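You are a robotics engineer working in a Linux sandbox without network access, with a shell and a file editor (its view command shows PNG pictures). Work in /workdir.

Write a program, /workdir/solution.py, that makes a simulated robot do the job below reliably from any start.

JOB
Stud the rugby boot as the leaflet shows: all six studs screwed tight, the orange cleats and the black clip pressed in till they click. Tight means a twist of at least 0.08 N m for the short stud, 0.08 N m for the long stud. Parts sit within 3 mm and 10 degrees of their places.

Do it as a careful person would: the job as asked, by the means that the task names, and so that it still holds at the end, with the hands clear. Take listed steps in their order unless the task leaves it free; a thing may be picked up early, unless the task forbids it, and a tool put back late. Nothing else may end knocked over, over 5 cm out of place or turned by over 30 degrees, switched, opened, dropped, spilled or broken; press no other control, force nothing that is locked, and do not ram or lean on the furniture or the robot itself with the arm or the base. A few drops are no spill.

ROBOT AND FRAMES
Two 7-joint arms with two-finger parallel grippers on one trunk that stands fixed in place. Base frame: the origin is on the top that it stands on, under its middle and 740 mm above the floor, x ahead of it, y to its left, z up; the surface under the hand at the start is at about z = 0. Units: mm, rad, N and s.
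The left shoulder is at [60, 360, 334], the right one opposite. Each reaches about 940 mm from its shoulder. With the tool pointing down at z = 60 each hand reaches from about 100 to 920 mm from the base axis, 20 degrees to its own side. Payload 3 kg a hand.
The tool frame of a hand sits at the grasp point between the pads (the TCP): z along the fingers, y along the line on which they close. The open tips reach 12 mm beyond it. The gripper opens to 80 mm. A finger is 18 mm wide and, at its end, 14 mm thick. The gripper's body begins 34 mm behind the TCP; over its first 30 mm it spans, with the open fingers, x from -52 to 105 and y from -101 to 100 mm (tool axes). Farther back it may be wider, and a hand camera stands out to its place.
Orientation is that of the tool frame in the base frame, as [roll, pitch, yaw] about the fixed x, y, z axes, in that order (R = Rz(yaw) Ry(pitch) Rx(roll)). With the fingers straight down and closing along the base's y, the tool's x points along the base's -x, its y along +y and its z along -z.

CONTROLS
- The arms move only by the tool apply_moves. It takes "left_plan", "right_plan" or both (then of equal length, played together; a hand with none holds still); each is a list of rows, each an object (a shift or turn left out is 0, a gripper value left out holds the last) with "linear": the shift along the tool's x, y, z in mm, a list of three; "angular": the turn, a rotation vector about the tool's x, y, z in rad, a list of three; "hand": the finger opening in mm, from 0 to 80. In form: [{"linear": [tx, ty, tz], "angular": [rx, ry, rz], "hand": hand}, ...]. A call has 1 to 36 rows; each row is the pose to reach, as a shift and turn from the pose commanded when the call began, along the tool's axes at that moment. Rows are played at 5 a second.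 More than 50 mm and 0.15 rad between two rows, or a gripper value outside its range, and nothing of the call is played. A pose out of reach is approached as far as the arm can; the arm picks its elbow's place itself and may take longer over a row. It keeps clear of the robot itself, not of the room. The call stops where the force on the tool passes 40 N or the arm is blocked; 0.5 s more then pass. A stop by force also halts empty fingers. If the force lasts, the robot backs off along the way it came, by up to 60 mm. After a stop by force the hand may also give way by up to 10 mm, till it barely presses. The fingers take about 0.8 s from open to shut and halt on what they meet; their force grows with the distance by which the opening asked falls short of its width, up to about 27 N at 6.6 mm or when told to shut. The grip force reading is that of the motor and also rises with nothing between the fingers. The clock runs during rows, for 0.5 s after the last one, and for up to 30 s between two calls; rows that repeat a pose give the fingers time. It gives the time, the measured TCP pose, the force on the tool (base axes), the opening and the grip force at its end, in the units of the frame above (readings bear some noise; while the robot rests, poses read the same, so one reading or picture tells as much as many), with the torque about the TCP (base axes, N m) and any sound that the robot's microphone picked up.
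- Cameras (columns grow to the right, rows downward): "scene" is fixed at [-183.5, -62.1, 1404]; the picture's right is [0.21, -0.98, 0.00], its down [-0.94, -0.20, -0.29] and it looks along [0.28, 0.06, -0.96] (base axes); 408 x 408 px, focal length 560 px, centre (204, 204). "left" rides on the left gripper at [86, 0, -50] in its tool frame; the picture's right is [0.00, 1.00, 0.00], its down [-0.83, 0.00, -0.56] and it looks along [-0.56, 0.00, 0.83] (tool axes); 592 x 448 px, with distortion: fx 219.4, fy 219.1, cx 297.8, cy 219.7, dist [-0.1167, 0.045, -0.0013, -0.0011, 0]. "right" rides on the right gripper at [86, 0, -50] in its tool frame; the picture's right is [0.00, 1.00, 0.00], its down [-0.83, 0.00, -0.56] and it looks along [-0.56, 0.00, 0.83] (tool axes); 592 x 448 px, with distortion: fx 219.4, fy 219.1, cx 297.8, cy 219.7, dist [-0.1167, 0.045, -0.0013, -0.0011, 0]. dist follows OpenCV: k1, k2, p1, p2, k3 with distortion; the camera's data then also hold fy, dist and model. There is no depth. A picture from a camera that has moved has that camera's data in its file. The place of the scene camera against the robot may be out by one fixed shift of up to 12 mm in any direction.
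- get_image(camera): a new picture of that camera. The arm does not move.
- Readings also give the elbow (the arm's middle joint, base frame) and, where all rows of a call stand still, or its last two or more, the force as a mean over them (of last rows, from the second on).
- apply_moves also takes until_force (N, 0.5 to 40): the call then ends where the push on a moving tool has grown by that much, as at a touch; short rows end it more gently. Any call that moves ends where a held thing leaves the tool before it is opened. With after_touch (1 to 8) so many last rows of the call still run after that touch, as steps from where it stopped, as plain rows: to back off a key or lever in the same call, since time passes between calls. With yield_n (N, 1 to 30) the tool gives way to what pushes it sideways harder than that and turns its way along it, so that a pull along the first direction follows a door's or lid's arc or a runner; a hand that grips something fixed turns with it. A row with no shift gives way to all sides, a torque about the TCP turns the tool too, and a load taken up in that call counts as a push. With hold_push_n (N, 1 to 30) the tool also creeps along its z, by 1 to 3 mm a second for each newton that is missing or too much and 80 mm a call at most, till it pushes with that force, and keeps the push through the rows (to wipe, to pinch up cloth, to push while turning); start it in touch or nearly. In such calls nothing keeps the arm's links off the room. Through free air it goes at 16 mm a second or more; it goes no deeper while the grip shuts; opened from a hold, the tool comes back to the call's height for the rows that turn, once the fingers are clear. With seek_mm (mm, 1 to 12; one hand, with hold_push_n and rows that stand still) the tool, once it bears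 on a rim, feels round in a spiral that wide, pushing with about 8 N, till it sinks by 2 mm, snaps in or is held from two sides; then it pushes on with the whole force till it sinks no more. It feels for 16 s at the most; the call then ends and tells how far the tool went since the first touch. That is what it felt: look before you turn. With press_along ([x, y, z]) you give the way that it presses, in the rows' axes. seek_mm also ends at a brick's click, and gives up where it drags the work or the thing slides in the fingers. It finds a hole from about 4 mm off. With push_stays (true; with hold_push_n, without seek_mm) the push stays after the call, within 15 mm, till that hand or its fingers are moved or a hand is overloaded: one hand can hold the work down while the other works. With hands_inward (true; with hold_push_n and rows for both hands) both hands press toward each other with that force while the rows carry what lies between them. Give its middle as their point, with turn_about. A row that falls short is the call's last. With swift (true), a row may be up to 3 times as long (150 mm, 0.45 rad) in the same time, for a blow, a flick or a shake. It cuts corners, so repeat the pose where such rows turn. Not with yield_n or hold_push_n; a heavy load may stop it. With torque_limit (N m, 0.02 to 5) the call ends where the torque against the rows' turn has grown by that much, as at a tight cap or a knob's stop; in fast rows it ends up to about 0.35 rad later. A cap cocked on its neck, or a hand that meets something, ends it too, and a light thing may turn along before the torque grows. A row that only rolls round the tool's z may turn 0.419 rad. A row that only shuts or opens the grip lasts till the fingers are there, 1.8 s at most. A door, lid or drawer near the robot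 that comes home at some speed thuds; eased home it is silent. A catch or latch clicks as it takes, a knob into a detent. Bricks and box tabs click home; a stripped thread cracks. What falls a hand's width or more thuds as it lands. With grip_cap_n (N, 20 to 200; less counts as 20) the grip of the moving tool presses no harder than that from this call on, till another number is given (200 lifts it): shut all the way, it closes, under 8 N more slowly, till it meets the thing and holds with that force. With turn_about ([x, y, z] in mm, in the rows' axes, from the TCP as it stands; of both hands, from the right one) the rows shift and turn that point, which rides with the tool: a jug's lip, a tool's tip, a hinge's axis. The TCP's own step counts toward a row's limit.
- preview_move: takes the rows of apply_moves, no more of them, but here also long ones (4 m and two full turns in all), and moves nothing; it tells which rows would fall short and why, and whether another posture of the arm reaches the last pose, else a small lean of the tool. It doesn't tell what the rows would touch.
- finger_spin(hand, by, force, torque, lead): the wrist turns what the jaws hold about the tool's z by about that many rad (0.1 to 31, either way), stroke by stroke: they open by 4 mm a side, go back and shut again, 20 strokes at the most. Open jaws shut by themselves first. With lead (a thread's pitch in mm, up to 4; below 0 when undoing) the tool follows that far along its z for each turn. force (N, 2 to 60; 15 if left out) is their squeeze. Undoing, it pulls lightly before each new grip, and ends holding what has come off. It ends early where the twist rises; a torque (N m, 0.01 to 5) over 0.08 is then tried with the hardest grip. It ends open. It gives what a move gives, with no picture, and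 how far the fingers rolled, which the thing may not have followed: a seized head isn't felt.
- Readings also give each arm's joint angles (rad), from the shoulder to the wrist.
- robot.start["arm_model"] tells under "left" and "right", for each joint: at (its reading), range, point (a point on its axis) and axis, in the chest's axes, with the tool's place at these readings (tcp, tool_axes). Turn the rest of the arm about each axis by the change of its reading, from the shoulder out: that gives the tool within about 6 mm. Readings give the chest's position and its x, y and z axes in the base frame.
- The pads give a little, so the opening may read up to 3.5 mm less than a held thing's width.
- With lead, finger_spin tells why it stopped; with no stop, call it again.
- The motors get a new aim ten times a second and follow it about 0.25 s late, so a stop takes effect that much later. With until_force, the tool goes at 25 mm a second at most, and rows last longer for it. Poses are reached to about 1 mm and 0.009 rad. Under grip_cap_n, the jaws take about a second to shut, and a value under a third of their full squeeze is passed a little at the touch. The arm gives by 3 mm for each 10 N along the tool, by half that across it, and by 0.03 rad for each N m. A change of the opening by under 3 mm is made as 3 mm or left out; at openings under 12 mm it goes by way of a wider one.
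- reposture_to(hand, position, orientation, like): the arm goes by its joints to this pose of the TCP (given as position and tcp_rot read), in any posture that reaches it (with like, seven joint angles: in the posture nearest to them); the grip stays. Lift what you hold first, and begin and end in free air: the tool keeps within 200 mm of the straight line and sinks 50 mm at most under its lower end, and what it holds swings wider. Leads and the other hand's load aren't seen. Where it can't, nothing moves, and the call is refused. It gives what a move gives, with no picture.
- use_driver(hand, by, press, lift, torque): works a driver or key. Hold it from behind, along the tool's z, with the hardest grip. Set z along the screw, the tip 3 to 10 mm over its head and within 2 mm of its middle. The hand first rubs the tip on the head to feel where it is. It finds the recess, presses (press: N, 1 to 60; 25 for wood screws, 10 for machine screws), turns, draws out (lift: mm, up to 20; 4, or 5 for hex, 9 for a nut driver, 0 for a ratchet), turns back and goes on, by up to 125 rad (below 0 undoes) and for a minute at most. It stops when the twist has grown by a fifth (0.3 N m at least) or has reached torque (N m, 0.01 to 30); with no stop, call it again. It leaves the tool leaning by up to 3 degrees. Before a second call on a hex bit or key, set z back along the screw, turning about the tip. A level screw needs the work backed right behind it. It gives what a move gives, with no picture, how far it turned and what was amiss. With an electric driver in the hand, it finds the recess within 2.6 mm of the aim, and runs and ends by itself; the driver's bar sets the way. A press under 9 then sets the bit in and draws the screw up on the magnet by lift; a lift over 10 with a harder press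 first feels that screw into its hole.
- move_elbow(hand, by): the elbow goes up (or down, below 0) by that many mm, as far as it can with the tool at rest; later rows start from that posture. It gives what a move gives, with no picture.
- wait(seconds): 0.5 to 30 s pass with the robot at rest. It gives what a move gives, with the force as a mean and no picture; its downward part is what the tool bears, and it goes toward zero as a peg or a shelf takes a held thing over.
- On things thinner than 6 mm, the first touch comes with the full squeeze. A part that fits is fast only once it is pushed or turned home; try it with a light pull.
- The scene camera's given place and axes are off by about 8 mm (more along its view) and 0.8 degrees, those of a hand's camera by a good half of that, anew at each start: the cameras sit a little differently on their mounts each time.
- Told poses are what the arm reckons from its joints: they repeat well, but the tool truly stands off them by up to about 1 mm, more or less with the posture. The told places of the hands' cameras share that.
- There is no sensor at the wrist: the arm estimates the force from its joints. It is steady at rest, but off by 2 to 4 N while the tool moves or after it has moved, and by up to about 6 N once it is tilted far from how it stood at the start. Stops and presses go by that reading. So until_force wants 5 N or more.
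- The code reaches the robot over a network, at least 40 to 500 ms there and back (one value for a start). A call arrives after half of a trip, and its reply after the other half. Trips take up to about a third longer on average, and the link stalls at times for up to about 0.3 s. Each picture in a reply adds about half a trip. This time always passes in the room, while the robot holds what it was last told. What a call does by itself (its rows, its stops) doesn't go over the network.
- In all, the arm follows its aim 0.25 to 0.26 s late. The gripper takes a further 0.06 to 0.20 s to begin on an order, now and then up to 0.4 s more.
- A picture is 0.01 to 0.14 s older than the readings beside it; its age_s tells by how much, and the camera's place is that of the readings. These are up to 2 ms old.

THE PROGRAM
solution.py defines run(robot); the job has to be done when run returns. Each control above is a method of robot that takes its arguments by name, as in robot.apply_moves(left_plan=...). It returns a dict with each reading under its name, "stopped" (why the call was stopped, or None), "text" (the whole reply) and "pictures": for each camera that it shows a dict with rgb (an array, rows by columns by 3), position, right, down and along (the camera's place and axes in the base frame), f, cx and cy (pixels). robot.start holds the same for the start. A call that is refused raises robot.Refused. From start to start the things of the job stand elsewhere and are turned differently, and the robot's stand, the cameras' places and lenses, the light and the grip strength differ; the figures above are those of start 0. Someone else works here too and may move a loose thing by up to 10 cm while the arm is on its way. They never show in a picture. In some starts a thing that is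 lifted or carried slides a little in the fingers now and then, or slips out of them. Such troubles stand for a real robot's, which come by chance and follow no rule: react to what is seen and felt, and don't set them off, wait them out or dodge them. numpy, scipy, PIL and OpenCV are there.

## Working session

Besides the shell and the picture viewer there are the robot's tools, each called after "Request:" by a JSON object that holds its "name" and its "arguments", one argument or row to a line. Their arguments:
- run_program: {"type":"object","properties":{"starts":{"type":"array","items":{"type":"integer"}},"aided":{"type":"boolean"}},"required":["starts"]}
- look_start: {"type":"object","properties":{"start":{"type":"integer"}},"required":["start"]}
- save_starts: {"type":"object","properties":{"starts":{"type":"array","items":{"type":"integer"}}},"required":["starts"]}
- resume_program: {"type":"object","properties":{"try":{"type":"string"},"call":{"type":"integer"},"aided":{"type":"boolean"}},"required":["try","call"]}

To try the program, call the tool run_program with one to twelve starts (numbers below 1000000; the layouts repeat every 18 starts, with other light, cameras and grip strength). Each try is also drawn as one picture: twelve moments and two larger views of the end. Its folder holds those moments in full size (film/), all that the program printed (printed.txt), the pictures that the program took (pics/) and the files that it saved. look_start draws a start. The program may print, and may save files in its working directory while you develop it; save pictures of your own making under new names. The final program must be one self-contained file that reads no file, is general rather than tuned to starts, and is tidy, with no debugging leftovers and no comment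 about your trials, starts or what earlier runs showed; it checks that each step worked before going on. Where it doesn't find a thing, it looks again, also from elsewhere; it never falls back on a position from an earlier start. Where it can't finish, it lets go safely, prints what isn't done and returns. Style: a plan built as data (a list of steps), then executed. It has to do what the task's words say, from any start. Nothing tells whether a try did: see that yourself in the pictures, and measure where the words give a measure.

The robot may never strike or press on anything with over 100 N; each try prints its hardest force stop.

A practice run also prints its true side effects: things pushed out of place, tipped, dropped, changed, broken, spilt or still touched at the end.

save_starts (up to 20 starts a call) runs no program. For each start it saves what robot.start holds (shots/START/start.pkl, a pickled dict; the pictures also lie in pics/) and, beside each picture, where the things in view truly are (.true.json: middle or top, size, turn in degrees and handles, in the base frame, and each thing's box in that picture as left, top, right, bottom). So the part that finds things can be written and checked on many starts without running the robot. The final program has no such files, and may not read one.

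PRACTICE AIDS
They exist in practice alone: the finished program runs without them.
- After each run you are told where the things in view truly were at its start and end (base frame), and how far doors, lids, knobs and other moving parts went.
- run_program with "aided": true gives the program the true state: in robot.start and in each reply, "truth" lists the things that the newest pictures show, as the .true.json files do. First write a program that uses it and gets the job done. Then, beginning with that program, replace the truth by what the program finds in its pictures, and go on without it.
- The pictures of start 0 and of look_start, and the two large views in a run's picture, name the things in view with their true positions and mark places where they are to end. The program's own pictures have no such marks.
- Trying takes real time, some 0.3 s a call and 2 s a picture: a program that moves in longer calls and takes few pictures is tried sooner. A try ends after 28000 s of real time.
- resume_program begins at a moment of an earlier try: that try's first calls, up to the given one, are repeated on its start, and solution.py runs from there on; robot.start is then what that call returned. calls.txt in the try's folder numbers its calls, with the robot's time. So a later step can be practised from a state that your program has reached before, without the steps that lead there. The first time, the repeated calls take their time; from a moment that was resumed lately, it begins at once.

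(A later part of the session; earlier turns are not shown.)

```bash
cd /workdir/dev; cat src/00_head.py src/10_geom.py src/20_kin.py src/30_motion.py
```

```text
"""Stud the rugby boot: two long studs, four short studs, four cleats, then the clip.

Studs and cleats lie on their sides. One hand pinches a part at its foot, the other takes it over
along its axis and fits it from above. Units are mm, rad and N, in the robot's base frame.
"""
from dataclasses import dataclass, field, replace
from functools import cache, partial
from itertools import islice

import cv2
import numpy as np
from scipy import ndimage
from scipy.optimize import least_squares, minimize
from scipy.spatial import ConvexHull
from scipy.spatial.transform import Rotation

SIDES = ("left", "right")
UP = np.array([0.0, 0.0, 1.0])


class Trouble(Exception):
    """A step did not work; the message says what was seen or felt."""


# ---------------------------------------------------------------- geometry

def vec(*values):
    return np.array(values, float)


def norm(v):
    return np.linalg.norm(v, axis=-1)


def unit(v):
    return v / norm(v)[..., None]


def combinations(*values):
    return [v.ravel() for v in np.meshgrid(*values)]


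def wrap(angle, middle=0.0):
    return (angle - middle + np.pi) % (2 * np.pi) - np.pi + middle


def turn(axis, angle):
    """Rotation matrices about the x (0), y (1) or z (2) axis."""
    angle = np.asarray(angle, float)
    i, j = (axis + 1) % 3, (axis + 2) % 3
    R = np.zeros(angle.shape + (3, 3))
    R[..., axis, axis] = 1
    R[..., i, i] = R[..., j, j] = np.cos(angle)
    R[..., j, i] = np.sin(angle)
    R[..., i, j] = -R[..., j, i]
    return R


def exp_rot(w):
    w = np.asarray(w, float)
    return Rotation.from_rotvec(w.reshape(-1, 3)).as_matrix().reshape(w.shape + (3,))


def log_rot(R):
    return Rotation.from_matrix(R.reshape(-1, 3, 3)).as_rotvec().reshape(R.shape[:-1])


def inv(R):
    return np.swapaxes(R, -1, -2)


def apply(R, v):
    return (R @ np.asarray(v, float)[..., None])[..., 0]


def frame(z, x):
    """The axes whose z is given and whose x lies nearest to the given one."""
    z = unit(np.asarray(z, float))
    x = unit(x - z * np.dot(x, z))
    return np.stack([x, np.cross(z, x), z], 1)


def tool(yaw, pitch=0.0, roll=0.0):
    """Fingers down; at yaw 0 they close along y and the camera is on the robot's side."""
    return turn(2, yaw) @ turn(1, np.pi) @ turn(1, pitch) @ turn(0, roll)


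def heading(v):
    return np.arctan2(v[..., 1], v[..., 0])


def box(centre, half, R=np.eye(3)):
    """A box as five rows: its three axes (as columns), its centre and its half sizes."""
    centre = np.asarray(centre, float)
    out = np.empty(np.broadcast_shapes(centre.shape[:-1], R.shape[:-2]) + (5, 3))
    out[..., :3, :], out[..., 3, :], out[..., 4, :] = R, centre, half
    return out


def span(x, y, z, R=np.eye(3)):
    """A box from its ranges along three axes."""
    lo, hi = np.transpose([x, y, z]).astype(float)
    return box((lo + hi) / 2, (hi - lo) / 2, R)


def top(b):
    return b[3, 2] + np.abs(b[2]) @ b[4]


def placed(boxes, p, R):
    """Boxes (..., k, 5, 3) of a body, put at the poses p (..., 3), R (..., 3, 3)."""
    R = R[..., None, :, :]
    return box(p[..., None, :] + apply(R, boxes[..., 3, :]), boxes[..., 4, :], R @ boxes[..., :3, :])


def box_gaps(a, b, reach=40.0):
    """Least gap, up to reach, from each box of a (..., 5, 3) to the boxes b (k, 5, 3)."""
    shape, a = a.shape[:-2], a.reshape(-1, 5, 3)
    gaps = np.full(len(a), float(reach))
    local = np.einsum("kji,nkj->nki", b[:, :3], a[:, None, 3] - b[:, 3])
    i, k = np.nonzero(norm(np.maximum(np.abs(local) - b[:, 4], 0)) < norm(a[:, 4])[:, None] + reach)
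    C, t, ha, hb = inv(b[k, :3]) @ a[i, :3], local[i, k], a[i, 4], b[k, 4]
    best = np.maximum((np.abs(t) - hb - apply(np.abs(C), ha)).max(1, initial=-np.inf),
                      (np.abs(apply(inv(C), t)) - ha - apply(np.abs(inv(C)), hb)).max(1, initial=-np.inf))
    near = best < reach
    i, C, t, ha, hb, best = (v[near] for v in (i, C, t, ha, hb, best))
    axes = np.cross(np.eye(3)[None, :, None], inv(C)[:, None]).reshape(-1, 9, 3)
    apart = np.abs(apply(axes, t)) - apply(np.abs(axes), hb) - apply(np.abs(axes @ C), ha)
    apart = np.where(norm(axes) > 0.05, apart / np.maximum(norm(axes), 0.05), -np.inf)
    np.minimum.at(gaps, i, np.maximum(best, apart.max(1)))
    return gaps.reshape(shape)


# ---------------------------------------------------------------- the robot's body

SHOULDER = {"left": vec(60, 360, 334), "right": vec(60, -360, 334)}
MIRROR = {"left": -1.0, "right": 1.0}
JOINT_LOW = vec(-2.862, -1.728, -2.862, 0.105, -2.862, -0.576, -3.648)
JOINT_HIGH = vec(2.862, 1.728, 2.862, 3.037, 2.862, 3.124, 2.077)
REST_JOINTS = vec(-0.3, -0.5, 0.0, 2.55, 0.0, 1.092, -0.75)
JOINT_ROOM = 0.06
EASY_ELBOW, CRAMPED_ELBOW = 2.72, 2.88
SHOULDER_BERTH = 255.0
TIP = 12.0
HAND_BODY = np.array([
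    span((-24, 24), (-101, 101), (-60, -34)), span((-32, 32), (-103, 103), (-100, -52)),
    span((-52, -25), (-19, 19), (-78, -39)), box((93, 0, -60), (12, 14, 13), turn(1, -0.6)),
    box((58, 0, -76), (36, 5, 5), turn(1, -0.5)), span((-45, 45), (-45, 45), (-160, -100)),
    span((-45, 22), (-95, 95), (-138, -100))])
TRUNK = np.array([
    *(box((0, 0, 35), (51, 22, 35), turn(2, k * np.pi / 4)) for k in range(4)), span((-100, 66), (-25, 25), (70, 108)),
    box((-50, 0, 400), (20, 20, 310), turn(1, -0.22)),
    span((-95, 135), (262, 458), (0, 140)), span((-95, 135), (-458, -262), (0, 140)),
    span((-2, 122), (298, 422), (140, 400)), span((-2, 122), (-422, -298), (140, 400))])


def opposite(side):
    return SIDES[side == "left"]


def finger_boxes(opening):
    """The two finger ends, then the two finger roots, in the tool frame."""
    return np.stack([box(np.multiply.outer(opening / 2 + y, vec(0, s, 0)) + vec(0, 0, z), half) for y, z, half in
                     ((7.2, 2.5, (8.8, 7.2, 9.5)), (15, -21, (10.5, 11.5, 14))) for s in (1, -1)], -3)


def chain(side, q):
    """Origin and axes of each link, and the TCP, for joint angles q (..., 7)."""
    s = MIRROR[side]
    R = [turn(2, s * q[..., 0])]
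    for i in range(1, 7):
        R.append(R[-1] @ (turn(1, q[..., i]) if i % 2 else turn(2, s * q[..., i])))
    shoulder = np.broadcast_to(SHOULDER[side], q.shape[:-1] + (3,))
    elbow = shoulder + R[2] @ vec(82.5, 0, 316)
    wrist = elbow + R[3] @ vec(-82.5, 0, 384)
    tcp = wrist + R[5] @ vec(-88, 0, 207)
    return [shoulder] * 3 + [elbow, wrist, wrist, tcp], R


def rest_pose(side):
    at, R = chain(side, REST_JOINTS)
    return at[6], R[6]


def foreign(side, things):
    """The things other than the arm's own base."""
    return things[norm(things[:, 3, :2] - SHOULDER[side][:2]) > 60]


def crowding(side, p, R):
    """How far the wrist comes into the berth that the robot keeps round the other shoulder."""
    return np.maximum(SHOULDER_BERTH - norm(p - 155 * R[..., 2] - SHOULDER[opposite(side)]), 0)


def link_boxes(side, q):
    """Boxes round the upper arm, the elbow, the forearm and the wrist."""
    at, R = chain(side, q)
    parts = ((2, (0, 0, 200), (58, 58, 120)), (3, (0, 0, 0), (60, 112, 60)),
             (3, (-82.5, 0, 140), (58, 58, 110)), (4, (0, 0, -70), (56, 56, 120)),
             (4, (0, 85 * MIRROR[side], -70), (48, 45, 120)), (5, (-42, 0, -5), (92, 52, 56)))
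    return np.stack([box(at[i] + R[i] @ vec(*c), half, R[i]) for i, c, half in parts], -3)


def track(side, q, p, R):
    """Follow tool paths p (n, m, 3), R (n, m, 3, 3) from joints q with least joint motion.

    Gives the joints along each path and the room left to the joint limits (below 0 if it fails).
    """
    q = np.array(np.broadcast_to(q, (len(p), 7)))
    joints, room = [], np.full(len(p), np.inf)
    for k in range(p.shape[1]):
        for _ in range(4):
            at, axes = chain(side, q)
            spin = np.stack([A[..., 1] if i % 2 else MIRROR[side] * A[..., 2] for i, A in enumerate(axes)], 1)
            J = np.concatenate([np.cross(spin, at[6][:, None] - np.stack(at, 1)) / 300, spin], 2)
            skew = R[:, k] @ inv(axes[6])
            twist = (skew - inv(skew))[:, (2, 0, 1), (1, 2, 0)] / 2
            error = np.concatenate([(p[:, k] - at[6]) / 300, twist], 1)
            free = np.ones(q.shape)
            for _ in range(2):
                moving = J * free[..., None]
                step = (moving @ np.linalg.solve(inv(moving) @ moving + 1e-4 * np.eye(6), error[..., None]))[..., 0]
                free = np.where(step > 0, q < JOINT_HIGH - JOINT_ROOM, q > JOINT_LOW + JOINT_ROOM) * free
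            q = np.clip(q + np.clip(step, -0.6, 0.6), JOINT_LOW + JOINT_ROOM, JOINT_HIGH - JOINT_ROOM)
        joints.append(q)
        limits = np.minimum(q - JOINT_LOW, JOINT_HIGH - q).min(1)
        room = np.minimum(room, np.where((norm(error) < 0.02) & (q[:, 3] > 0.75), limits, -1.0))
    return np.stack(joints, 1), room


def straight(p0, R0, p1, R1, u):
    """Poses at the fractions u of a straight move."""
    p = p0[..., None, :] + u[:, None] * (p1 - p0)[..., None, :]
    return p, R0[..., None, :, :] @ exp_rot(u[:, None] * log_rot(inv(R0) @ R1)[..., None, :])


def swing(side, wrist, p0, R0, p1, R1, u, bulge=1.0):
    """Poses at the fractions u of a move round the arm's base that stays in the range of the last joint.

    With a bulge under 1 the tool keeps nearer to the straight line.
    """
    def polar(p, R, roll):
        d = p - SHOULDER[side]
        local = turn(2, -heading(d)) @ R
        lean = np.cross(-UP, local[..., 2])
        lean = lean / np.sinc(np.arccos(np.clip(-local[..., 2, 2], -1, 1)) / np.pi)[..., None]
        yaw = wrap(heading(-(exp_rot(-lean) @ local)[..., 0]), -MIRROR[side] * roll)
        return np.stack([norm(d[..., :2]), heading(d), d[..., 2], yaw, lean[..., 0], lean[..., 1]], -1)

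    a, b = polar(p0, R0, wrist)[..., None, :], polar(p1, R1, REST_JOINTS[6])[..., None, :]
    r, bearing, z, yaw, lx, ly = np.moveaxis(a + u[:, None] * (b - a), -1, 0)
    arc = SHOULDER[side] + np.stack([r * np.cos(bearing), r * np.sin(bearing), z], -1)
    chord = p0[..., None, :] + u[:, None] * (p1 - p0)[..., None, :]
    return chord + bulge * (arc - chord), turn(2, bearing) @ exp_rot(np.stack([lx, ly, 0 * lx], -1)) @ tool(yaw)


# ---------------------------------------------------------------- moving the arms

ROW_MM, ROW_RAD, ROW_ROLL, ROWS_PER_CALL = 45.0, 0.14, 0.3, 20
TRAVEL_Z = 200.0
JOINT_STEP = 0.8
HELD_PART = span((-30, 30), (-30, 30), (4, 26))


def fractions(n):
    return np.arange(1, n + 1) / n


class Arm:
    """One arm: keeps the pose last commanded, and turns poses into rows."""

    def __init__(self, rig, side):
        self.rig, self.side = rig, side
        self.opening, self.laden = 80.0, False
        self.camera_fix, self.trail = np.zeros(6), []
        self.p, self.R = self.measured()

    def reading(self, name):
        return np.array(self.rig.last[f"{self.side}_{name}"], float)

    def measured(self):
        return self.reading("position"), Rotation.from_euler("xyz", self.reading("tcp_rot")).as_matrix()

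    def joints(self):
        return self.reading("joint angles")

    def gap(self):
        return float(self.reading("finger_gap"))

    def push(self):
        """How hard the tool bears downward."""
        return self.reading("contact_force")[2]

    def resting(self):
        return norm(self.p - rest_pose(self.side)[0]) < 10 and np.abs(self.joints() - REST_JOINTS).max() < 0.3

    def hand_boxes(self):
        return np.vstack([finger_boxes(max(self.opening, self.gap())), HAND_BODY] + [[HELD_PART]] * self.laden)

    def boxes(self):
        return np.vstack([placed(self.hand_boxes(), *self.measured()), link_boxes(self.side, self.joints())])

    def rows(self, p, R):
        """Poses as shifts and turns from the commanded one; a turn past half a circle goes on growing."""
        turns = log_rot(self.R.T @ R)
        for before, w in zip(turns, turns[1:]):
            if norm(w - before) > np.pi:
                w *= 1 - 2 * np.pi / norm(w)
        return [{"linear": (self.R.T @ (a - self.p)).tolist(), "angular": w.tolist()} for a, w in zip(p, turns)]

    def call(self, name, **arguments):
        """A control that leaves the tool at a place of its own choosing."""
        reply = self.rig.call(name, **arguments)
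        self.p, self.R = self.measured()
        return reply

    def play(self, p, R, opening=None, **options):
        """Pass through the poses, one row each; gives the last reply."""
        for k in range(0, len(p), ROWS_PER_CALL):
            rows = self.rows(p[k:k + ROWS_PER_CALL], R[k:k + ROWS_PER_CALL])
            if opening is not None:
                rows[0]["hand"] = self.opening = float(opening)
            reply = self.rig.call("apply_moves", **{f"{self.side}_plan": rows}, **options)
            self.p, self.R = p[k + len(rows) - 1], R[k + len(rows) - 1]
            if reply["stopped"] or "hold_push_n" in options or norm(self.measured()[0] - self.p) > 12:
                self.p, self.R = self.measured()
                break
        return reply

    def line(self, p, R=None, step=ROW_MM, rest=0, **options):
        """A straight move with at most step mm to the row, and rest rows of standing still."""
        R = self.R if R is None else R
        n = int(np.ceil(max(norm(p - self.p) / step, norm(log_rot(self.R.T @ R)) / ROW_RAD, 1)))
        return self.play(*straight(self.p, self.R, p, R, np.r_[fractions(n), np.ones(rest)]), **options)

    def roll(self, angle, **options):
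        """A turn about the tool's own z."""
        n = int(abs(angle) / ROW_ROLL) + 1
        return self.play(np.tile(self.p, (n, 1)), self.R @ turn(2, angle * fractions(n)), **options)

    def settle(self, p, R=None, step=ROW_MM, within=0.45, **options):
        """A straight move through free air, corrected by the readings till it is close."""
        R = self.R if R is None else R
        reply = self.line(p, R, step, **options)
        for _ in range(3):
            at, axes = self.measured()
            if reply["stopped"] or norm(at - p) > 6:
                raise Trouble(f"the {self.side} hand stopped {norm(at - p):.0f} mm short ({reply['stopped']})")
            if norm(at - p) < within and norm(log_rot(axes.T @ R)) < 0.012:
                break
            self.p, self.R = (self.p + at) / 2 if norm(self.p - at) < 0.8 else at, axes
            reply = self.line(p, R)

    def grip(self, opening):
        if abs(opening - self.opening) >= 3:
            self.line(self.p, opening=opening)

    def routes(self, p, R, obstacles):
        """Clear routes to a pose; short ones that keep off the other shoulder come first."""
        p0, R0, q0 = self.p, self.R, self.joints()
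        hand = self.hand_boxes()
        margin = min(8.0, box_gaps(placed(hand, np.array([p0, p]), np.array([R0, R])), obstacles).min() - 0.5)
        outs, ins = (self.ways_up(a, A, hand, obstacles, margin) for a, A in ((p0, R0), (p, R)))
        corners = np.array([[p0, *a, *b[::-1], p] for a in outs for b in ins] * 2)
        bulge = np.repeat((1.0, 0.2), len(corners) // 2)
        ps, Rs = self.through(corners, bulge[:, None, None], R0, R, (3, 4, 16, 4, 3))
        order = np.argsort(norm(np.diff(corners, axis=1)).sum(1) - 50 * bulge + 20 * crowding(self.side, ps, Rs).max(1))
        for batch in np.array_split(order, np.arange(6, len(order), 40)):
            q, room = track(self.side, q0, ps[batch], Rs[batch])
            easy = (room > 0) & (q[..., 3].max(1) < np.maximum(q[:, -1, 3], max(q0[3], CRAMPED_ELBOW)) + 0.04)
            for k, joints in zip(batch[easy], q[easy]):
                if (box_gaps(placed(hand, ps[k], Rs[k]), obstacles).min() >= margin
                        and box_gaps(link_boxes(self.side, joints), foreign(self.side, obstacles)).min() > 0):
                    yield self.paced(corners[k], bulge[k], R0, R)

    def ways_up(self, p, R, hand, obstacles, margin):
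        """Pairs of corners that lead clear from a pose up to the height for travel."""
        outward = unit((p - SHOULDER[self.side]) * vec(1, 1, 0))
        ways = [(p, p)]
        for first in (p - R[:, 2] * 50, p - R[:, 2] * 110, p + UP * 50, p + UP * 110):
            for aside in (0 * UP, outward * 70, outward * 140, outward * -90, vec(-70, 0, 0), vec(100, 0, 0)):
                for z in (TRAVEL_Z, TRAVEL_Z + 110):
                    if p[2] < z - 10:
                        low = p + (first - p) * min(1, (z - p[2]) / max(first[2] - p[2], 1))
                        ways.append((low, low + aside + UP * (z - low[2])))
        ways = np.unique(np.round(ways, 6), axis=0)
        u = fractions(8)[:, None, None]
        along = np.concatenate([p + u * (ways[:, 0] - p), ways[:, 0] + u * (ways[:, 1] - ways[:, 0])])
        ways = ways[box_gaps(placed(hand, along, R), obstacles).min((0, 2)) >= margin]
        return ways[np.argsort(norm(ways[:, 0] - p) + norm(ways[:, 1] - ways[:, 0]))]

    def through(self, corners, bulge, R0, R1, counts):
        """Poses along routes (n, 6, 3): two straight legs, a swing and two straight legs."""
        A, B = (np.broadcast_to(R, (len(corners), 3, 3)) for R in (R0, R1))
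        legs = straight, straight, partial(swing, self.side, self.joints()[6], bulge=bulge), straight, straight
        poses = [leg(corners[:, k], A if k < 3 else B, corners[:, k + 1], A if k < 2 else B, fractions(n))
                 for k, (leg, n) in enumerate(zip(legs, counts)) if n]
        return [np.concatenate(part, 1) for part in zip(*poses)]

    def paced(self, corners, bulge, R0, R1):
        """One route as rows within the robot's limits."""
        p, R = swing(self.side, self.joints()[6], corners[2], R0, corners[3], R1, np.linspace(0, 1, 41), bulge)
        counts = np.ceil(norm(np.diff(corners, axis=0)) / ROW_MM - 1e-3).astype(int)
        counts[2] = np.ceil(40 * max(norm(np.diff(p, axis=0)).max() / ROW_MM,
                                     norm(log_rot(inv(R[:-1]) @ R[1:])).max() / ROW_RAD, 1e-3))
        return [part[0] for part in self.through(corners[None], bulge, R0, R1, counts)]

    def in_reach(self, p, R):
        keep = np.unique(np.linspace(0, len(p) - 1, 36).round().astype(int))
        reply = self.rig.robot.preview_move(**{f"{self.side}_plan": self.rows(p[keep], R[keep])})
        return "fall short" not in reply["text"]

    def follow(self, p, R):
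        """Play a route through free air, and see that the hand arrives."""
        reply = self.play(p, R)
        if not reply["stopped"] and 3 < norm(self.measured()[0] - p[-1]) < 25:
            reply = self.line(p[-1], R[-1], rest=2)
        short = norm(self.measured()[0] - p[-1])
        if reply["stopped"] or short > 6:
            self.p, self.R = self.measured()
            raise Trouble(f"the {self.side} hand stopped {short:.0f} mm short on its way ({reply['stopped']})")

    def reach(self, p, R, onward=None, ignore=None):
        """Go to a pose by a clear route, if there is one and a further point can be reached from there."""
        for ps, Rs in islice(self.routes(p, R, self.rig.obstacles(self, ignore)), 0, 19, 6):
            further = [] if onward is None else [(p + onward) / 2, onward]
            if self.in_reach(np.array([*ps, *further]), np.array([*Rs, *[R] * len(further)])):
                way_back = np.array([*ps[::-1], self.p]), np.array([*Rs[::-1], self.R])
                self.follow(ps, Rs)
                self.trail.append(way_back)
                return True
        return False

    def back_out(self):
        """Go back along the last route, if the hand still stands at its end and the way is still clear."""
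        if not self.trail:
            return False
        p, R = self.trail.pop()
        gaps = box_gaps(placed(self.hand_boxes(), p, R), self.rig.obstacles(self), 4).min(-1)
        at_its_end = norm(p[0] - self.p) < 25 and norm(log_rot(self.R.T @ R[0])) < ROW_RAD
        if not (at_its_end and gaps.min() > gaps[0] - 1 and self.in_reach(p, R)):
            return False
        self.follow(p, R)
        return True

    def travel(self, p, R, onward=None):
        """Go to a pose, if need be by way of the rest pose."""
        if not (self.reach(p, R, onward) or self.retire() and self.reach(p, R, onward)):
            raise Trouble(f"no clear route for the {self.side} hand to {np.round(p)}")

    def retire(self):
        """Go out of the other arm's way and into the usual posture; tells whether that took a move."""
        if self.resting():
            return False
        while not self.reach(*rest_pose(self.side)):
            if not self.back_out():
                any(self.reach(self.p + way * length, self.R) for length in (160, 60) for way in (UP, -self.R[:, 2]))
                break
        self.trail = []
        if not self.resting():
            for q in self.joint_route(REST_JOINTS):
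                at, axes = chain(self.side, q)
                self.call("reposture_to", hand=self.side, position=at[6].tolist(), like=q.tolist(),
                          orientation=Rotation.from_matrix(axes[6]).as_euler("xyz").tolist())
        return True

    def joint_route(self, goal):
        """Postures, close to one another, that lead clear to a goal; if need be by way of a random one."""
        start, obstacles = self.joints(), self.rig.obstacles(self)
        spread = np.random.default_rng().normal(size=(150, 7)) * fractions(150)[:, None] * 0.8
        vias = np.clip([goal, *((start + goal) / 2 + spread)], JOINT_LOW + 0.15, JOINT_HIGH - 0.15)
        u = fractions(10)[:, None, None]
        paths = np.concatenate([start + u * (vias - start), vias + u * (goal - vias)])
        at, axes = chain(self.side, paths)
        gaps = np.minimum(box_gaps(placed(self.hand_boxes(), at[6], axes[6]), obstacles).min((0, 2)),
                          box_gaps(link_boxes(self.side, paths), foreign(self.side, obstacles)).min((0, 2)))
        best = np.argmax(gaps - 4 * (norm(vias - start) + norm(goal - vias)) + 5 * (np.arange(len(vias)) == 0))
        if gaps[best] < 5:
            raise Trouble(f"the {self.side} arm has no clear way back")
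        legs = (start, vias[best]), (vias[best], goal)
        return [a + u * (b - a) for a, b in legs for u in fractions(int(np.ceil(np.abs(b - a).max() / JOINT_STEP)))]
```

```bash
cd /workdir/dev; cat src/65_plan.py src/70_rig.py
```

```text
# ---------------------------------------------------------------- choosing grips, spots and views

HOVER = 40.0
TIP_CLEARANCE = 2.8
SEAT_TO_TCP = 13.5
SEAT_TO_PINCH, PINCH_STANDOFF = 9.0, 3.3
VIEW_DISTANCES = (130, 155, 190, 235)
FAR = 650.0
AWKWARD, NO_HOLD_COST = 8.0, 16.0
DIAGONAL_COST = {"cleat": 0.7, "clip": 2.0}
PITCHES = np.r_[-0.66:-0.3:0.04, -0.28:0.85:0.07, 0.92:1.1:0.05]


@dataclass
class Poses:
    """Tool poses, each with its opening, its cost and the way by which the hand comes and leaves."""
    p: np.ndarray
    R: np.ndarray
    opening: np.ndarray
    cost: np.ndarray
    back: np.ndarray
    width: np.ndarray

    @classmethod
    def of(cls, p, R, opening, cost=0.0, width=0.0):
        n = np.zeros(len(p))
        return cls(p, R, opening + n, cost + n, np.zeros_like(p), width + n)

    def __getitem__(self, index):
        return Poses(*(v[index] for v in vars(self).values()))

    def __len__(self):
        return len(self.cost)

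    def hover(self):
        return self.p + self.back * HOVER


def tip_depth(R):
    """How far the lowest corner of the fingers lies under the TCP."""
    return -TIP * R[..., 2, 2] + 9 * np.abs(R[..., 2, 0])


def righting(part, closing, pitch):
    """For grips with these closing axes: the pitch to add so that the part comes nearest to its
    ready rest, and the angle that is then left."""
    shape = SHAPES[part.kind]
    tilt = np.radians(shape.rests[shape.ready][0])
    ups = np.array([[0, s * np.sin(tilt), np.cos(tilt)] for s in (1, -1)]) @ part.pose()[1].T
    added = np.clip(pitch + np.arctan2(np.cross(ups, UP) @ closing.T, ups[:, 2:]), -0.43, 0.75) - pitch
    left = np.arccos(np.clip(apply(exp_rot(added[..., None] * closing), ups[:, None])[..., 2], -1, 1))
    return np.take_along_axis(added, left.argmin(0)[None], 0)[0], left.min(0)


def loose_grips(part):
    """Grips from all sides that are good enough to carry a part to an open spot."""
    askew, pitch, shift, style = combinations(np.radians(np.arange(0, 360, 7.5)), PITCHES, (0, -4, 4), range(4))
    spare, aside, awkward = vec((13, 0, 0), (7, 0, 1), (44, 18, 3), (44, -18, 3))[style].T
    R = tool(part.yaw + askew, pitch)
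    corners = part.corners()
    level = unit(R[:, :, 0] * vec(1, 1, 0))
    across = R[:, :, 1] @ (corners - part.middle()).T * (np.abs(level @ (corners - part.middle()).T) < 11)
    weights = [np.exp(2 * (side - side.max(1, keepdims=True))) for side in (across, -across)]
    near, far = (weight @ corners / weight.sum(1, keepdims=True) for weight in weights)
    p = (near + far) / 2 - 6 * R[:, :, 2] + shift[:, None] * level
    p += aside[:, None] * R[:, :, 1]
    p[:, 2] = np.maximum(p[:, 2], part.floor + TIP_CLEARANCE + tip_depth(R))
    local = (corners - p[:, None]) @ R
    inside = np.minimum(TIP - local[..., 2], 9 - np.abs(local[..., 0]))
    cover = np.min([np.where(weight > 0.2, inside, -9).max(1) for weight in weights], 0)
    width = np.ptp(across, axis=1)
    slant = norm(np.cross(unit(near - far), R[:, :, 1])) + np.abs(np.sin(2 * askew)) ** 3 * DIAGONAL_COST.get(part.kind, 0)
    cost = (4 * slant + 2 * np.abs(pitch) + 0.2 * np.abs(shift) + awkward + 0.3 * np.maximum(4 - cover, 0) ** 2
            + np.abs(np.cos(askew) if part.kind == "clip" else np.sin(askew)) + 15 * righting(part, R[:, :, 1], pitch)[1])
    return Poses.of(p, R, width + spare, cost, width)[(cover > -1) & (width + spare <= 80)]


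def pinch(kind):
    """The tool's pose, in the frame of a lying part, when it pinches the foot with the fingers against the seat."""
    return vec(0, TIP + TIP_CLEARANCE - SHAPES[kind].rests["lying"][1], -SEAT_TO_PINCH), frame(vec(0, -1, 0), -UP)


def final_grips(kind, p, R):
    """The grips from which a part gets fitted or handed over, at its ready poses p (n, 3), R (n, 3, 3)."""
    shape = SHAPES[kind]
    if shape.ready == "upright":
        return Poses.of(np.vstack([p + R[..., 2] * SEAT_TO_TCP] * 2), np.vstack([R @ tool(0), R @ tool(np.pi)]),
                        shape.grip_width + 10, width=shape.grip_width)
    at, axes = pinch(kind)
    return Poses.of(p + R @ (at - PINCH_STANDOFF * UP), R @ axes, max(shape.foot_width + 5, 13), width=shape.foot_width)


def room_for(p, R, opening, things):
    """The room round the hand at each pose; room beside the fingers counts double."""
    if not len(p):
        return np.zeros(0)
    body = box_gaps(placed(HAND_BODY, p, R), np.array([*things, TABLE]), 25).min(-1)
    return np.minimum(body, 2 * box_gaps(placed(finger_boxes(opening), p, R), things, 13).min(-1))


def with_room(poses, things, least):
    """The poses that have room, also as the fingers close and on a short way out, with the cost of a tight fit added."""
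    room = np.full(len(poses), np.inf)
    for shut in (0.0, 0.5, 1.0):
        room = np.minimum(room, room_for(poses.p, poses.R, poses.opening + shut * (poses.width - poses.opening), things))
        poses, room = poses[room > least], room[room > least]
    best = np.zeros(len(poses))
    for slope in (0.0, -0.35, 0.35, -0.7, 0.7, -1.1, 1.1):
        k = np.flatnonzero(best < 0.9 * room)
        p, R, opening = poses.p[k], poses.R[k], poses.opening[k]
        back = UP * np.cos(slope) + unit(R[:, :, 0] * vec(1, 1, 0)) * np.sin(slope)
        way = np.min([room[k], *(room_for(p + back * d, R, opening, things) for d in (8, 20, HOVER))], 0)
        poses.back[k[way > best[k]]] = back[way > best[k]]
        best[k] = np.maximum(best[k], way)
    poses.cost = poses.cost + 40 / (best + 1)
    return poses[best > least]


def reach_cost(side, p, R, things):
    """How awkward each tool pose is for an arm; infinite where it can't take the pose."""
    if not len(p):
        return np.zeros(0)
    q, _ = track(side, REST_JOINTS, *swing(side, REST_JOINTS[6], *rest_pose(side), p, R, fractions(6)))
    q, room = track(side, q[:, -1], p[:, None], R[:, None])
    links = link_boxes(side, q[:, 0])
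    cost = (10 * np.maximum(0.3 - room, 0) + 30 * np.maximum(q[:, 0, 3] - EASY_ELBOW, 0) + 0.5 * np.abs(q[:, 0, 2])
            + np.maximum(norm((p - SHOULDER[side])[:, :2]) - FAR, 0) / 35
            + (50 - box_gaps(links, foreign(side, TRUNK), 50).min(-1)) / 8 + crowding(side, p, R) / 5)
    return np.where((room > 0) & (box_gaps(links, foreign(side, things), 1).min(-1) > 0), cost, np.inf)


def ranked(poses, things, handicaps, least, most_awkward=np.inf):
    """(side, pose) pairs with room and in reach, best first; handicaps gives a cost for each usable arm."""
    poses, pool = poses[np.argsort(poses.cost)], []
    for k in range(0, len(poses), 400):
        batch = with_room(poses[k:k + 400], things, least)
        for side, handicap in handicaps.items():
            awkward = np.maximum(*(reach_cost(side, p, batch.R, things) for p in (batch.p, batch.hover())))
            pool += [(handicap + batch.cost[i] + awkward[i], side, batch[i]) for i in np.flatnonzero(awkward < most_awkward)]
        pool.sort(key=lambda option: option[0])
        while pool and (k + 400 >= len(poses) or pool[0][0] < poses.cost[k + 400] + 4):
            yield pool.pop(0)[1:]


def stages(scene, part, takers):
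    """Open spots and yaws for a part, with costs: low where one of the takers can get its final hold,
    and elsewhere lower the nearer the yaw is to that of such a hold."""
    things, spots = scene.things(part), scene.open_spots(part)
    k, yaw = combinations(np.arange(len(spots)), np.radians(np.arange(0, 360, 20)))
    holds = final_grips(part.kind, *resting_pose(part.kind, SHAPES[part.kind].ready, spots[k], yaw))[:len(k)]
    room = room_for(holds.p, holds.R, holds.opening, things)
    holds, cost = holds[room > 14], np.full(len(k), np.inf)
    for side, handicap in takers.items():
        awkward = np.max([reach_cost(side, holds.p + lift * UP, turn(2, askew) @ holds.R, things)
                          for lift, askew in ((0, 0.2), (HOVER, -0.2))], 0)
        cost[room > 14] = np.minimum(cost[room > 14], np.where(awkward < AWKWARD, handicap + awkward, np.inf))
    off_a_hold = np.abs(wrap(yaw[:, None] - np.unique(yaw[cost < np.inf]))).min(1, initial=np.pi)
    carried = norm(spots[k] - part.xy)
    return spots[k], yaw, (np.minimum(cost, NO_HOLD_COST + 3 * off_a_hold) + (25 - np.maximum(room, 0)) / 4
                           + carried / 150 + 3 * part.moves * (carried < 60))


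def set_downs(part, grip, spots, yaw, cost):
    """Tool poses that put a gripped part on these spots at these yaws, as near to its ready rest as may be."""
    added = righting(part, grip.R[None, :, 1], np.arcsin(grip.R[2:, 0]))[0][0]
    tip = exp_rot(added * grip.R[:, 1])
    corners, axes = (part.corners() - grip.p) @ tip.T, tip @ part.pose()[1]
    facing = heading(-axes[:, 2]) if SHAPES[part.kind].ready == "lying" else heading(axes[:, 0]) + np.pi / 2
    spin = turn(2, yaw - facing)
    p = np.c_[spots, 0 * yaw] - spin @ ((corners.max(0) + corners.min(0)) / 2)
    p[:, 2] = max(0.6 - corners[:, 2].min(), TIP_CLEARANCE + tip_depth(tip @ grip.R))
    return Poses.of(p, spin @ tip @ grip.R, grip.width + 12, cost + 0.3 * np.abs(wrap(yaw - facing)))


def promising_first(grips, downs):
    """The grips again; but of the first few kinds, those lead after which the part can be laid for a final hold."""
    judged, later = [], []
    for side, grip in islice(grips, 400):
        if len(judged) < 6 and not any(side == s and norm(log_rot(R.T @ grip.R)) < 0.5 for s, R in judged):
            judged.append((side, grip.R))
            if any(down.cost < NO_HOLD_COST + 2 for _, down in islice(downs(side, grip), 1)):
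                yield side, grip
                continue
        later.append((side, grip))
    yield from later


def view_poses(target, things, near, earlier):
    """Tool poses from which the hand's camera sees a point: from above, or from another side than earlier views."""
    slants = [0 * UP, *(slant * way for slant in ((0.4, 0.8) if earlier else (0.3, 0.6)) for way in stadium(0, 1, 8)[0])]
    yaw, pitch, reach, k = combinations(np.radians(np.arange(0, 360, 22.5)), (0.0, 0.25), VIEW_DISTANCES, range(len(slants)))
    way, R = unit(UP + np.array(slants)[k]), tool(yaw, pitch)
    eye = target + reach[:, None] * way
    sight = apply(inv(R @ CAMERA_AXES), -way)
    framed = (np.abs(sight[:, 0]) < 0.7 * sight[:, 2]) & (np.abs(sight[:, 1] / sight[:, 2] + 0.35) < 0.43)
    rim = target + 16 * stadium(0, 1, 6)[0]
    blocked = hidden(eye[:, None], rim + 0 * eye[:, None], things).mean(1)
    cost = reach / 70 + 12 * blocked + 0.25 * norm(log_rot(near.T @ R))
    if earlier:
        cost += 8 * (1.3 - np.min([norm(way - unit(view.p - target)) for view in earlier], 0))
    else:
        cost += 3.5 * norm(way - UP)
    return Poses.of(eye - R @ CAMERA_AT, R, 80, cost)[framed & (blocked < 0.7)]


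# ---------------------------------------------------------------- the robot and what it knows

EITHER = {"left": 0.0, "right": 0.0}


class Rig:
    def __init__(self, robot):
        self.robot, self.last = robot, robot.start
        self.scene, self.views, self.sweeps = Scene(), [], 0
        self.aims, self.turned = {}, {}
        self.arms = {side: Arm(self, side) for side in SIDES}

    def call(self, name, **arguments):
        try:
            self.last = getattr(self.robot, name)(**arguments)
        except self.robot.Refused as refusal:
            raise Trouble(f"{name} was refused: {refusal}") from refusal
        return self.last

    def other(self, arm):
        return self.arms[opposite(arm.side)]

    def use(self, side):
        """An arm, with the other one out of its way."""
        self.arms[opposite(side)].retire()
        return self.arms[side]

    def obstacles(self, arm, ignore=None):
        return np.array([TABLE, *self.scene.things(ignore), *self.other(arm).boxes()])

    def look(self, arm):
        arm.line(arm.p)
        return View(self.robot.get_image(camera=arm.side)["pictures"][arm.side], arm)

    def favouring_the_busy_arm(self):
        return {side: 1.0 * arm.resting() for side, arm in self.arms.items()}

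    def go(self, options, hover=False, opening=False, ignore=None):
        """Bring a hand to the first of the (side, pose) options that it can reach, or to a short way before it."""
        failed = []
        for side, pose in islice(options, 400):
            if any(side == s and norm(pose.p - q.p) < 40 and norm(log_rot(q.R.T @ pose.R)) < 0.12 for s, q in failed):
                continue
            arm = self.use(side)
            if opening:
                arm.grip(pose.opening)
            aim = (pose.hover(), pose.R, pose.p, ignore) if hover else (pose.p, pose.R)
            if arm.reach(*aim) or len(failed) % 3 == 0 and arm.retire() and arm.reach(*aim):
                return arm, pose
            failed.append((side, pose))
            if len(failed) > 10:
                break
        return None, None
```

```bash
cd /workdir/dev; cat src/75_look.py src/80_handle.py
```

```text
# ---------------------------------------------------------------- looking round

SWEEP = ((400, 130, 0.2), (190, 125, 0.45), (310, 340, 0.45))
SWEEP_Z = 370.0
SWEEP_SHIFTS = ((0, 0), (60, -50), (20, 70))
ROUND_THE_BOOT = (((-30, 0, 260), 0.0, 0.3), ((0, -30, 250), 1.57, 0.2), ((30, 0, 260), 3.1, 0.2), ((60, 0, 280), 0.0, 0.45))
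LEAFLET_PUSH = 40.0
LEAST_MATCH = {"long stud": 1.1, "short stud": 0.85, "cleat": 1.5, "clip": 1.1}


def look_from(rig, arm, eye, yaw, pitch):
    """The view from a camera position, as a list that is empty if the arm can't get there."""
    R = tool(yaw, pitch)
    p = eye - R @ CAMERA_AT
    arm.grip(80)
    return [rig.look(arm)] if arm.reach(p, R) or arm.retire() and arm.reach(p, R) else []


def sweep(rig):
    """Views of the whole table from both hands, each time from other places."""
    dx, dy = SWEEP_SHIFTS[rig.sweeps % len(SWEEP_SHIFTS)]
    rig.sweeps += 1
    views = []
    for side in sorted(SIDES, key=rig.favouring_the_busy_arm().get):
        arm = rig.use(side)
        for x, y, pitch in SWEEP:
            views += look_from(rig, arm, vec(x + dx, -MIRROR[side] * (y + dy), SWEEP_Z), 0.0, pitch)
    return views


def find_boot(rig):
    """Find the boot, and learn on it how each hand's camera sits on its mount."""
    scene = rig.scene
    views = sweep(rig)
    pose, score = match_sole(views, vec(320, 0, SOLE_Z, 0, 0, 0), PLACES, 260, np.radians(np.arange(-30, 31, 2)), 1.5)
    if score < 0.03:
        raise Trouble("the boot's sockets do not show in the pictures")
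    scene.boot = scene.jig = pose
    for side in sorted(SIDES, key=rig.favouring_the_busy_arm().get):
        arm, s = rig.use(side), MIRROR[side]
        close = [view for eye, yaw, pitch in ROUND_THE_BOOT
                 for view in look_from(rig, arm, pose[:3] * vec(1, 1, 0) + eye * vec(1, s, 1), s * yaw, pitch)]
        sightings = [sighting for view in close for sighting in sight_boot(view, scene.boot, PLACES)[1]]
        scene.boot, arm.camera_fix, agreeing = fit_boot(sightings, scene.boot, np.zeros(6))
        if len(agreeing) < 18:
            arm.camera_fix = np.zeros(6)
            raise Trouble(f"the {side} camera shows only {len(agreeing)} clear sockets and slots in {len(close)} views")
        views += close
    scene.jig = scene.boot
    for view in views:
        view.correct(rig.arms[view.side].camera_fix)
    rig.views = views


def survey(rig, least=0.33):
    """Map the table afresh: the leaflet, the other things on it and the loose parts."""
    scene = rig.scene
    views, rig.views = rig.views or sweep(rig), []
    leaflet, agreeing = locate_leaflet(views, scene.jig)
    if agreeing > 1.0:
        scene.leaflet = leaflet
    elif scene.leaflet is None:
        raise Trouble("the leaflet does not show in the pictures")
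    table = TableMap(views, scene)
    scene.bins, scene.flats = table.bins(), table.flats(scene)
    scene.parts = table.parts(scene, least)


def choose(rig, kind):
    """The loose part of a kind to go on with; the table is searched again if none is known."""
    for least in (0.33, 0.2, 0.12, None):
        parts = [part for part in rig.scene.parts if part.kind == kind]
        if parts:
            return min(parts, key=lambda part: (part.failures, not part.moves, part.seen_by is None))
        if least:
            survey(rig, least)
    raise Trouble(f"no loose {kind} shows on the table")


def inspect(rig, part, handicaps):
    """Measure a part from close by, from several sides if its pose is in doubt; forget it if it isn't there."""
    scene, views, least = rig.scene, [], LEAST_MATCH[part.kind]
    while len(views) < 3:
        near = rig.arms[min(handicaps, key=handicaps.get)].R
        poses = view_poses(part.middle(), scene.tall_things(), near, views)
        arm, _ = rig.go(ranked(poses, scene.things(), handicaps, 10), opening=True)
        if not arm:
            break
        handicaps = {arm.side: 0.0}
        views.append(rig.look(arm))
        seen, score, lead = match_part(views, scene, part, 20, SHAPES[part.kind].rests, np.radians(np.arange(0, 360, 15)))
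        plain = seen.rest == "lying" and part.kind != "clip" and score > 1.2 * least and lead > 0.15 * score
        if plain or score < 0.5 * least:
            break
    if not views:
        part.failures += 1
        raise Trouble(f"no hand gets a view of the {part.kind} at {np.round(part.xy)}")
    scene.parts.remove(part)
    if score > least:
        others = [other for other in scene.parts if norm(other.xy - seen.xy) > 9]
        scene.parts = [replace(seen, seen_by=views[0].side, floor=scene.floor(seen.xy)), *others]


def confirm(rig, arm, part):
    """The part as the hand sees it from just before the grip, or None if it no longer lies as it did."""
    view = rig.look(arm)
    corners = part.corners()
    if (view.shows(corners) & ~hidden(view.p, corners, rig.scene.tall_things())).mean() < 0.7:
        return part
    seen, score, _ = match_part([view], rig.scene, part, 8, [part.rest], [part.yaw])
    if score > 0.55 * LEAST_MATCH[part.kind] and norm(seen.xy - part.xy) < 5 and abs(wrap(seen.yaw - part.yaw)) < 0.13:
        return seen
    part.seen_by = None
    return None


def make_room(rig):
    """Slide the leaflet's stand a little way back from the parts at its foot."""
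    scene = rig.scene
    foot, axes = scene.leaflet
    R, way = tool(heading(axes[:, 0]), -0.6), axes[:, 0]
    touch = foot + way * 55 + UP * 130
    options = Poses.of((touch - way * 20)[None], R[None], 80)
    arm, _ = rig.go([(side, options[0]) for side in sorted(SIDES, key=rig.favouring_the_busy_arm().get)], opening=True)
    if not arm:
        raise Trouble("no hand reaches the leaflet")
    scene.leaflet_slid = True
    arm.line(touch + way * LEAFLET_PUSH, step=3, until_force=14)
    arm.line(touch - way * 20)
    survey(rig)


# ---------------------------------------------------------------- getting a part into the hand

HANDOVER_AT, HANDOVER_LEAN = vec(390, 0, 250), 0.45
PAD_GIVE = 1.5


def check_held(arm, width=None, slack=2.5):
    """Raise unless the fingers hold something, and that by the given width."""
    if arm.gap() < 1.5:
        raise Trouble(f"the {arm.side} hand is empty")
    if width and abs(arm.gap() + PAD_GIVE - width) > slack:
        raise Trouble(f"the {arm.side} fingers stand {arm.gap():.1f} mm apart on a part {width:.0f} mm wide")


def close_on(arm, grip):
    """Shut the fingers; from far apart by small steps, since one of them then has to slide the part along."""
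    steps = np.arange(grip.opening - 4, max(grip.width - 3, 12), -4) if grip.opening > grip.width + 20 else ()
    for opening in (*steps, 0):
        if arm.line(arm.p, opening=opening)["stopped"]:
            raise Trouble(f"the {arm.side} fingers were stopped as they closed")


def pick(rig, arm, part, grip, final):
    """From just before a grip: look again, then take the part and lift it. False if it lies elsewhere."""
    seen = confirm(rig, arm, part)
    if not seen:
        return False
    spin = turn(2, (seen.yaw - part.yaw) * final)
    p, R = seen.middle() + spin @ (grip.p - part.middle()), spin @ grip.R
    try:
        arm.line(p + grip.back * 20, R)
        arm.settle(p + grip.back * 3, R, within=0.6, until_force=12)
        arm.line(p, step=1.5)
        if final and part.rest == "lying":
            arm.line(p - R[:, 0] * (PINCH_STANDOFF + 2.5), step=2)
        close_on(arm, grip)
        check_held(arm, grip.width, 2.5 if final else 0.7 * grip.width)
    except Trouble:
        part.seen_by, part.failures = None, part.failures + 1
        arm.grip(grip.opening)
        arm.line(p + grip.back * HOVER, R)
        raise
    rig.scene.parts.remove(part)
    arm.laden = True
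    arm.line(arm.p + grip.back * HOVER, step=12)
    check_held(arm)
    return True


def relocate(rig, part, takers, room):
    """Carry a part to an open spot; False if no hand has that much room to grip it (under 0: may brush things)."""
    scene, things = rig.scene, rig.scene.things(part)
    slimmed = box(things[:, 3], things[:, 4] + min(room, 0) * vec(1, 1, 0), things[:, :3])
    targets = stages(scene, part, takers)

    def downs(side, grip):
        return ranked(set_downs(part, grip, *targets), things, {side: 0.0}, 4)

    grips = ranked(loose_grips(part), slimmed, rig.favouring_the_busy_arm(), max(room, 1))
    arm, grip = rig.go(promising_first(grips, downs), hover=True, opening=True, ignore=part)
    if not arm:
        return False
    spots = list(islice(downs(arm.side, grip), 200))
    if not spots:
        part.failures += 1
        raise Trouble(f"there is no open spot for the {part.kind}")
    if pick(rig, arm, part, grip, final=False):
        _, down = rig.go(spots, hover=True)
        if down is None:
            raise Trouble(f"no open spot is in reach for the {part.kind}")
        check_held(arm)
        set_down(arm, down)
        moved = down.R @ grip.R.T
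        scene.parts.append(Part(part.kind, SHAPES[part.kind].ready, (down.p + moved @ (part.middle() - grip.p))[:2],
                                part.yaw + heading(moved[:, 0]), moves=part.moves + 1))
    return True


def set_down(arm, down):
    arm.line(down.p + down.back * 12)
    arm.line(down.p, step=2, until_force=7)
    arm.grip(arm.gap() + 13)
    arm.laden = False
    arm.line(down.hover(), step=15)


def let_go(rig):
    """Lay whatever the hands still hold on open spots of the table."""
    holding = [arm for arm in rig.arms.values() if arm.opening == 0 and arm.gap() > 1.5]
    for arm in rig.arms.values():
        arm.laden = arm in holding
    for arm in holding:
        spots = rig.scene.open_spots(None)
        k, yaw = combinations(np.arange(len(spots)), np.radians(np.arange(0, 360, 45)))
        downs = Poses.of(np.c_[spots[k], 0 * k + TIP + TIP_CLEARANCE], tool(yaw), arm.gap() + 13, norm(spots[k] - arm.p[:2]) / 100)
        _, down = rig.go(ranked(downs, rig.scene.things(), {arm.side: 0.0}, 14), hover=True)
        if down is None:
            raise Trouble(f"no open spot is in reach of the {arm.side} hand")
        set_down(arm, down)
        rig.scene.parts = []


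def hand_over(rig, giver, kind):
    """Pass a part that is pinched at its foot to the other hand, which takes it along its axis."""
    taker, shape, s = rig.other(giver), SHAPES[kind], MIRROR[giver.side]
    R = turn(1, HANDOVER_LEAN) @ frame(vec(0, s, -1), vec(0, -s, -1))
    axes = frame(R[:, 0], R[:, 2]) @ turn(2, -s * np.pi / 2)
    taker.grip(shape.grip_width + 10)
    giver.travel(HANDOVER_AT, R)
    giver.settle(HANDOVER_AT, R)
    check_held(giver, shape.foot_width)
    at, pinching = pinch(kind)
    p = giver.measured()[0] - R @ pinching.T @ at - axes[:, 2] * SEAT_TO_TCP
    taker.travel(p - axes[:, 2] * 50, axes)
    try:
        taker.line(p - axes[:, 2] * 20)
        taker.settle(p, until_force=12)
        taker.grip(0)
        check_held(taker, shape.grip_width, 5.0)
    except Trouble:
        taker.grip(shape.grip_width + 16)
        taker.line(p - axes[:, 2] * 60, step=20)
        raise
    giver.grip(shape.foot_width + 14)
    giver.laden, taker.laden = False, True
    taker.line(p - axes[:, 2] * 60, step=20)
    giver.retire()
    check_held(taker, shape.grip_width)
    return taker


def fitters(point):
    """The arms that can work at a point of the boot, each with a cost that grows as it nears its own base."""
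    distances = {side: norm((point - SHOULDER[side])[:2]) for side in SIDES}
    return {side: max(420 - r, 0) / 20 for side, r in distances.items() if r > 330}


def free_up(rig, part, takers):
    """Bring a part to where it can be taken for fitting, making room for that if need be."""
    scene = rig.scene
    foot, axes = scene.leaflet
    crowded = part.moves > 1 and not scene.leaflet_slid
    if not crowded and relocate(rig, part, takers, 4.0):
        return
    if crowded or not scene.leaflet_slid and (foot[:2] - part.xy) @ axes[:2, 0] < 150:
        make_room(rig)
    elif not any(relocate(rig, part, takers, room) for room in (1.0, -6.0)):
        part.failures += 1
        raise Trouble(f"no hand has room to grip the {part.kind} at {np.round(part.xy)}")


def fetch(rig, place):
    """Get a part for a place into a hand, ready to be fitted; gives that arm."""
    scene, shape = rig.scene, SHAPES[place.kind]
    sides = fitters(scene.mouth(place))
    takers = sides if shape.ready == "upright" else {opposite(side): cost for side, cost in sides.items()}
    for _ in range(20):
        part = choose(rig, place.kind)
        grips = final_grips(part.kind, *(v[None] for v in part.pose()))
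        options = list(ranked(grips, scene.things(part), takers, 6, AWKWARD)) if part.rest == shape.ready else []
        if part.seen_by is None:
            inspect(rig, part, {options[0][0]: 0.0} if options and part.moves else rig.favouring_the_busy_arm())
            continue
        arm, grip = rig.go(options, hover=True, opening=True, ignore=part)
        if not arm:
            free_up(rig, part, takers)
        elif pick(rig, arm, part, grip, final=True):
            return arm if shape.ready == "upright" else hand_over(rig, arm, part.kind)
    raise Trouble(f"no {place.kind} could be taken")
```

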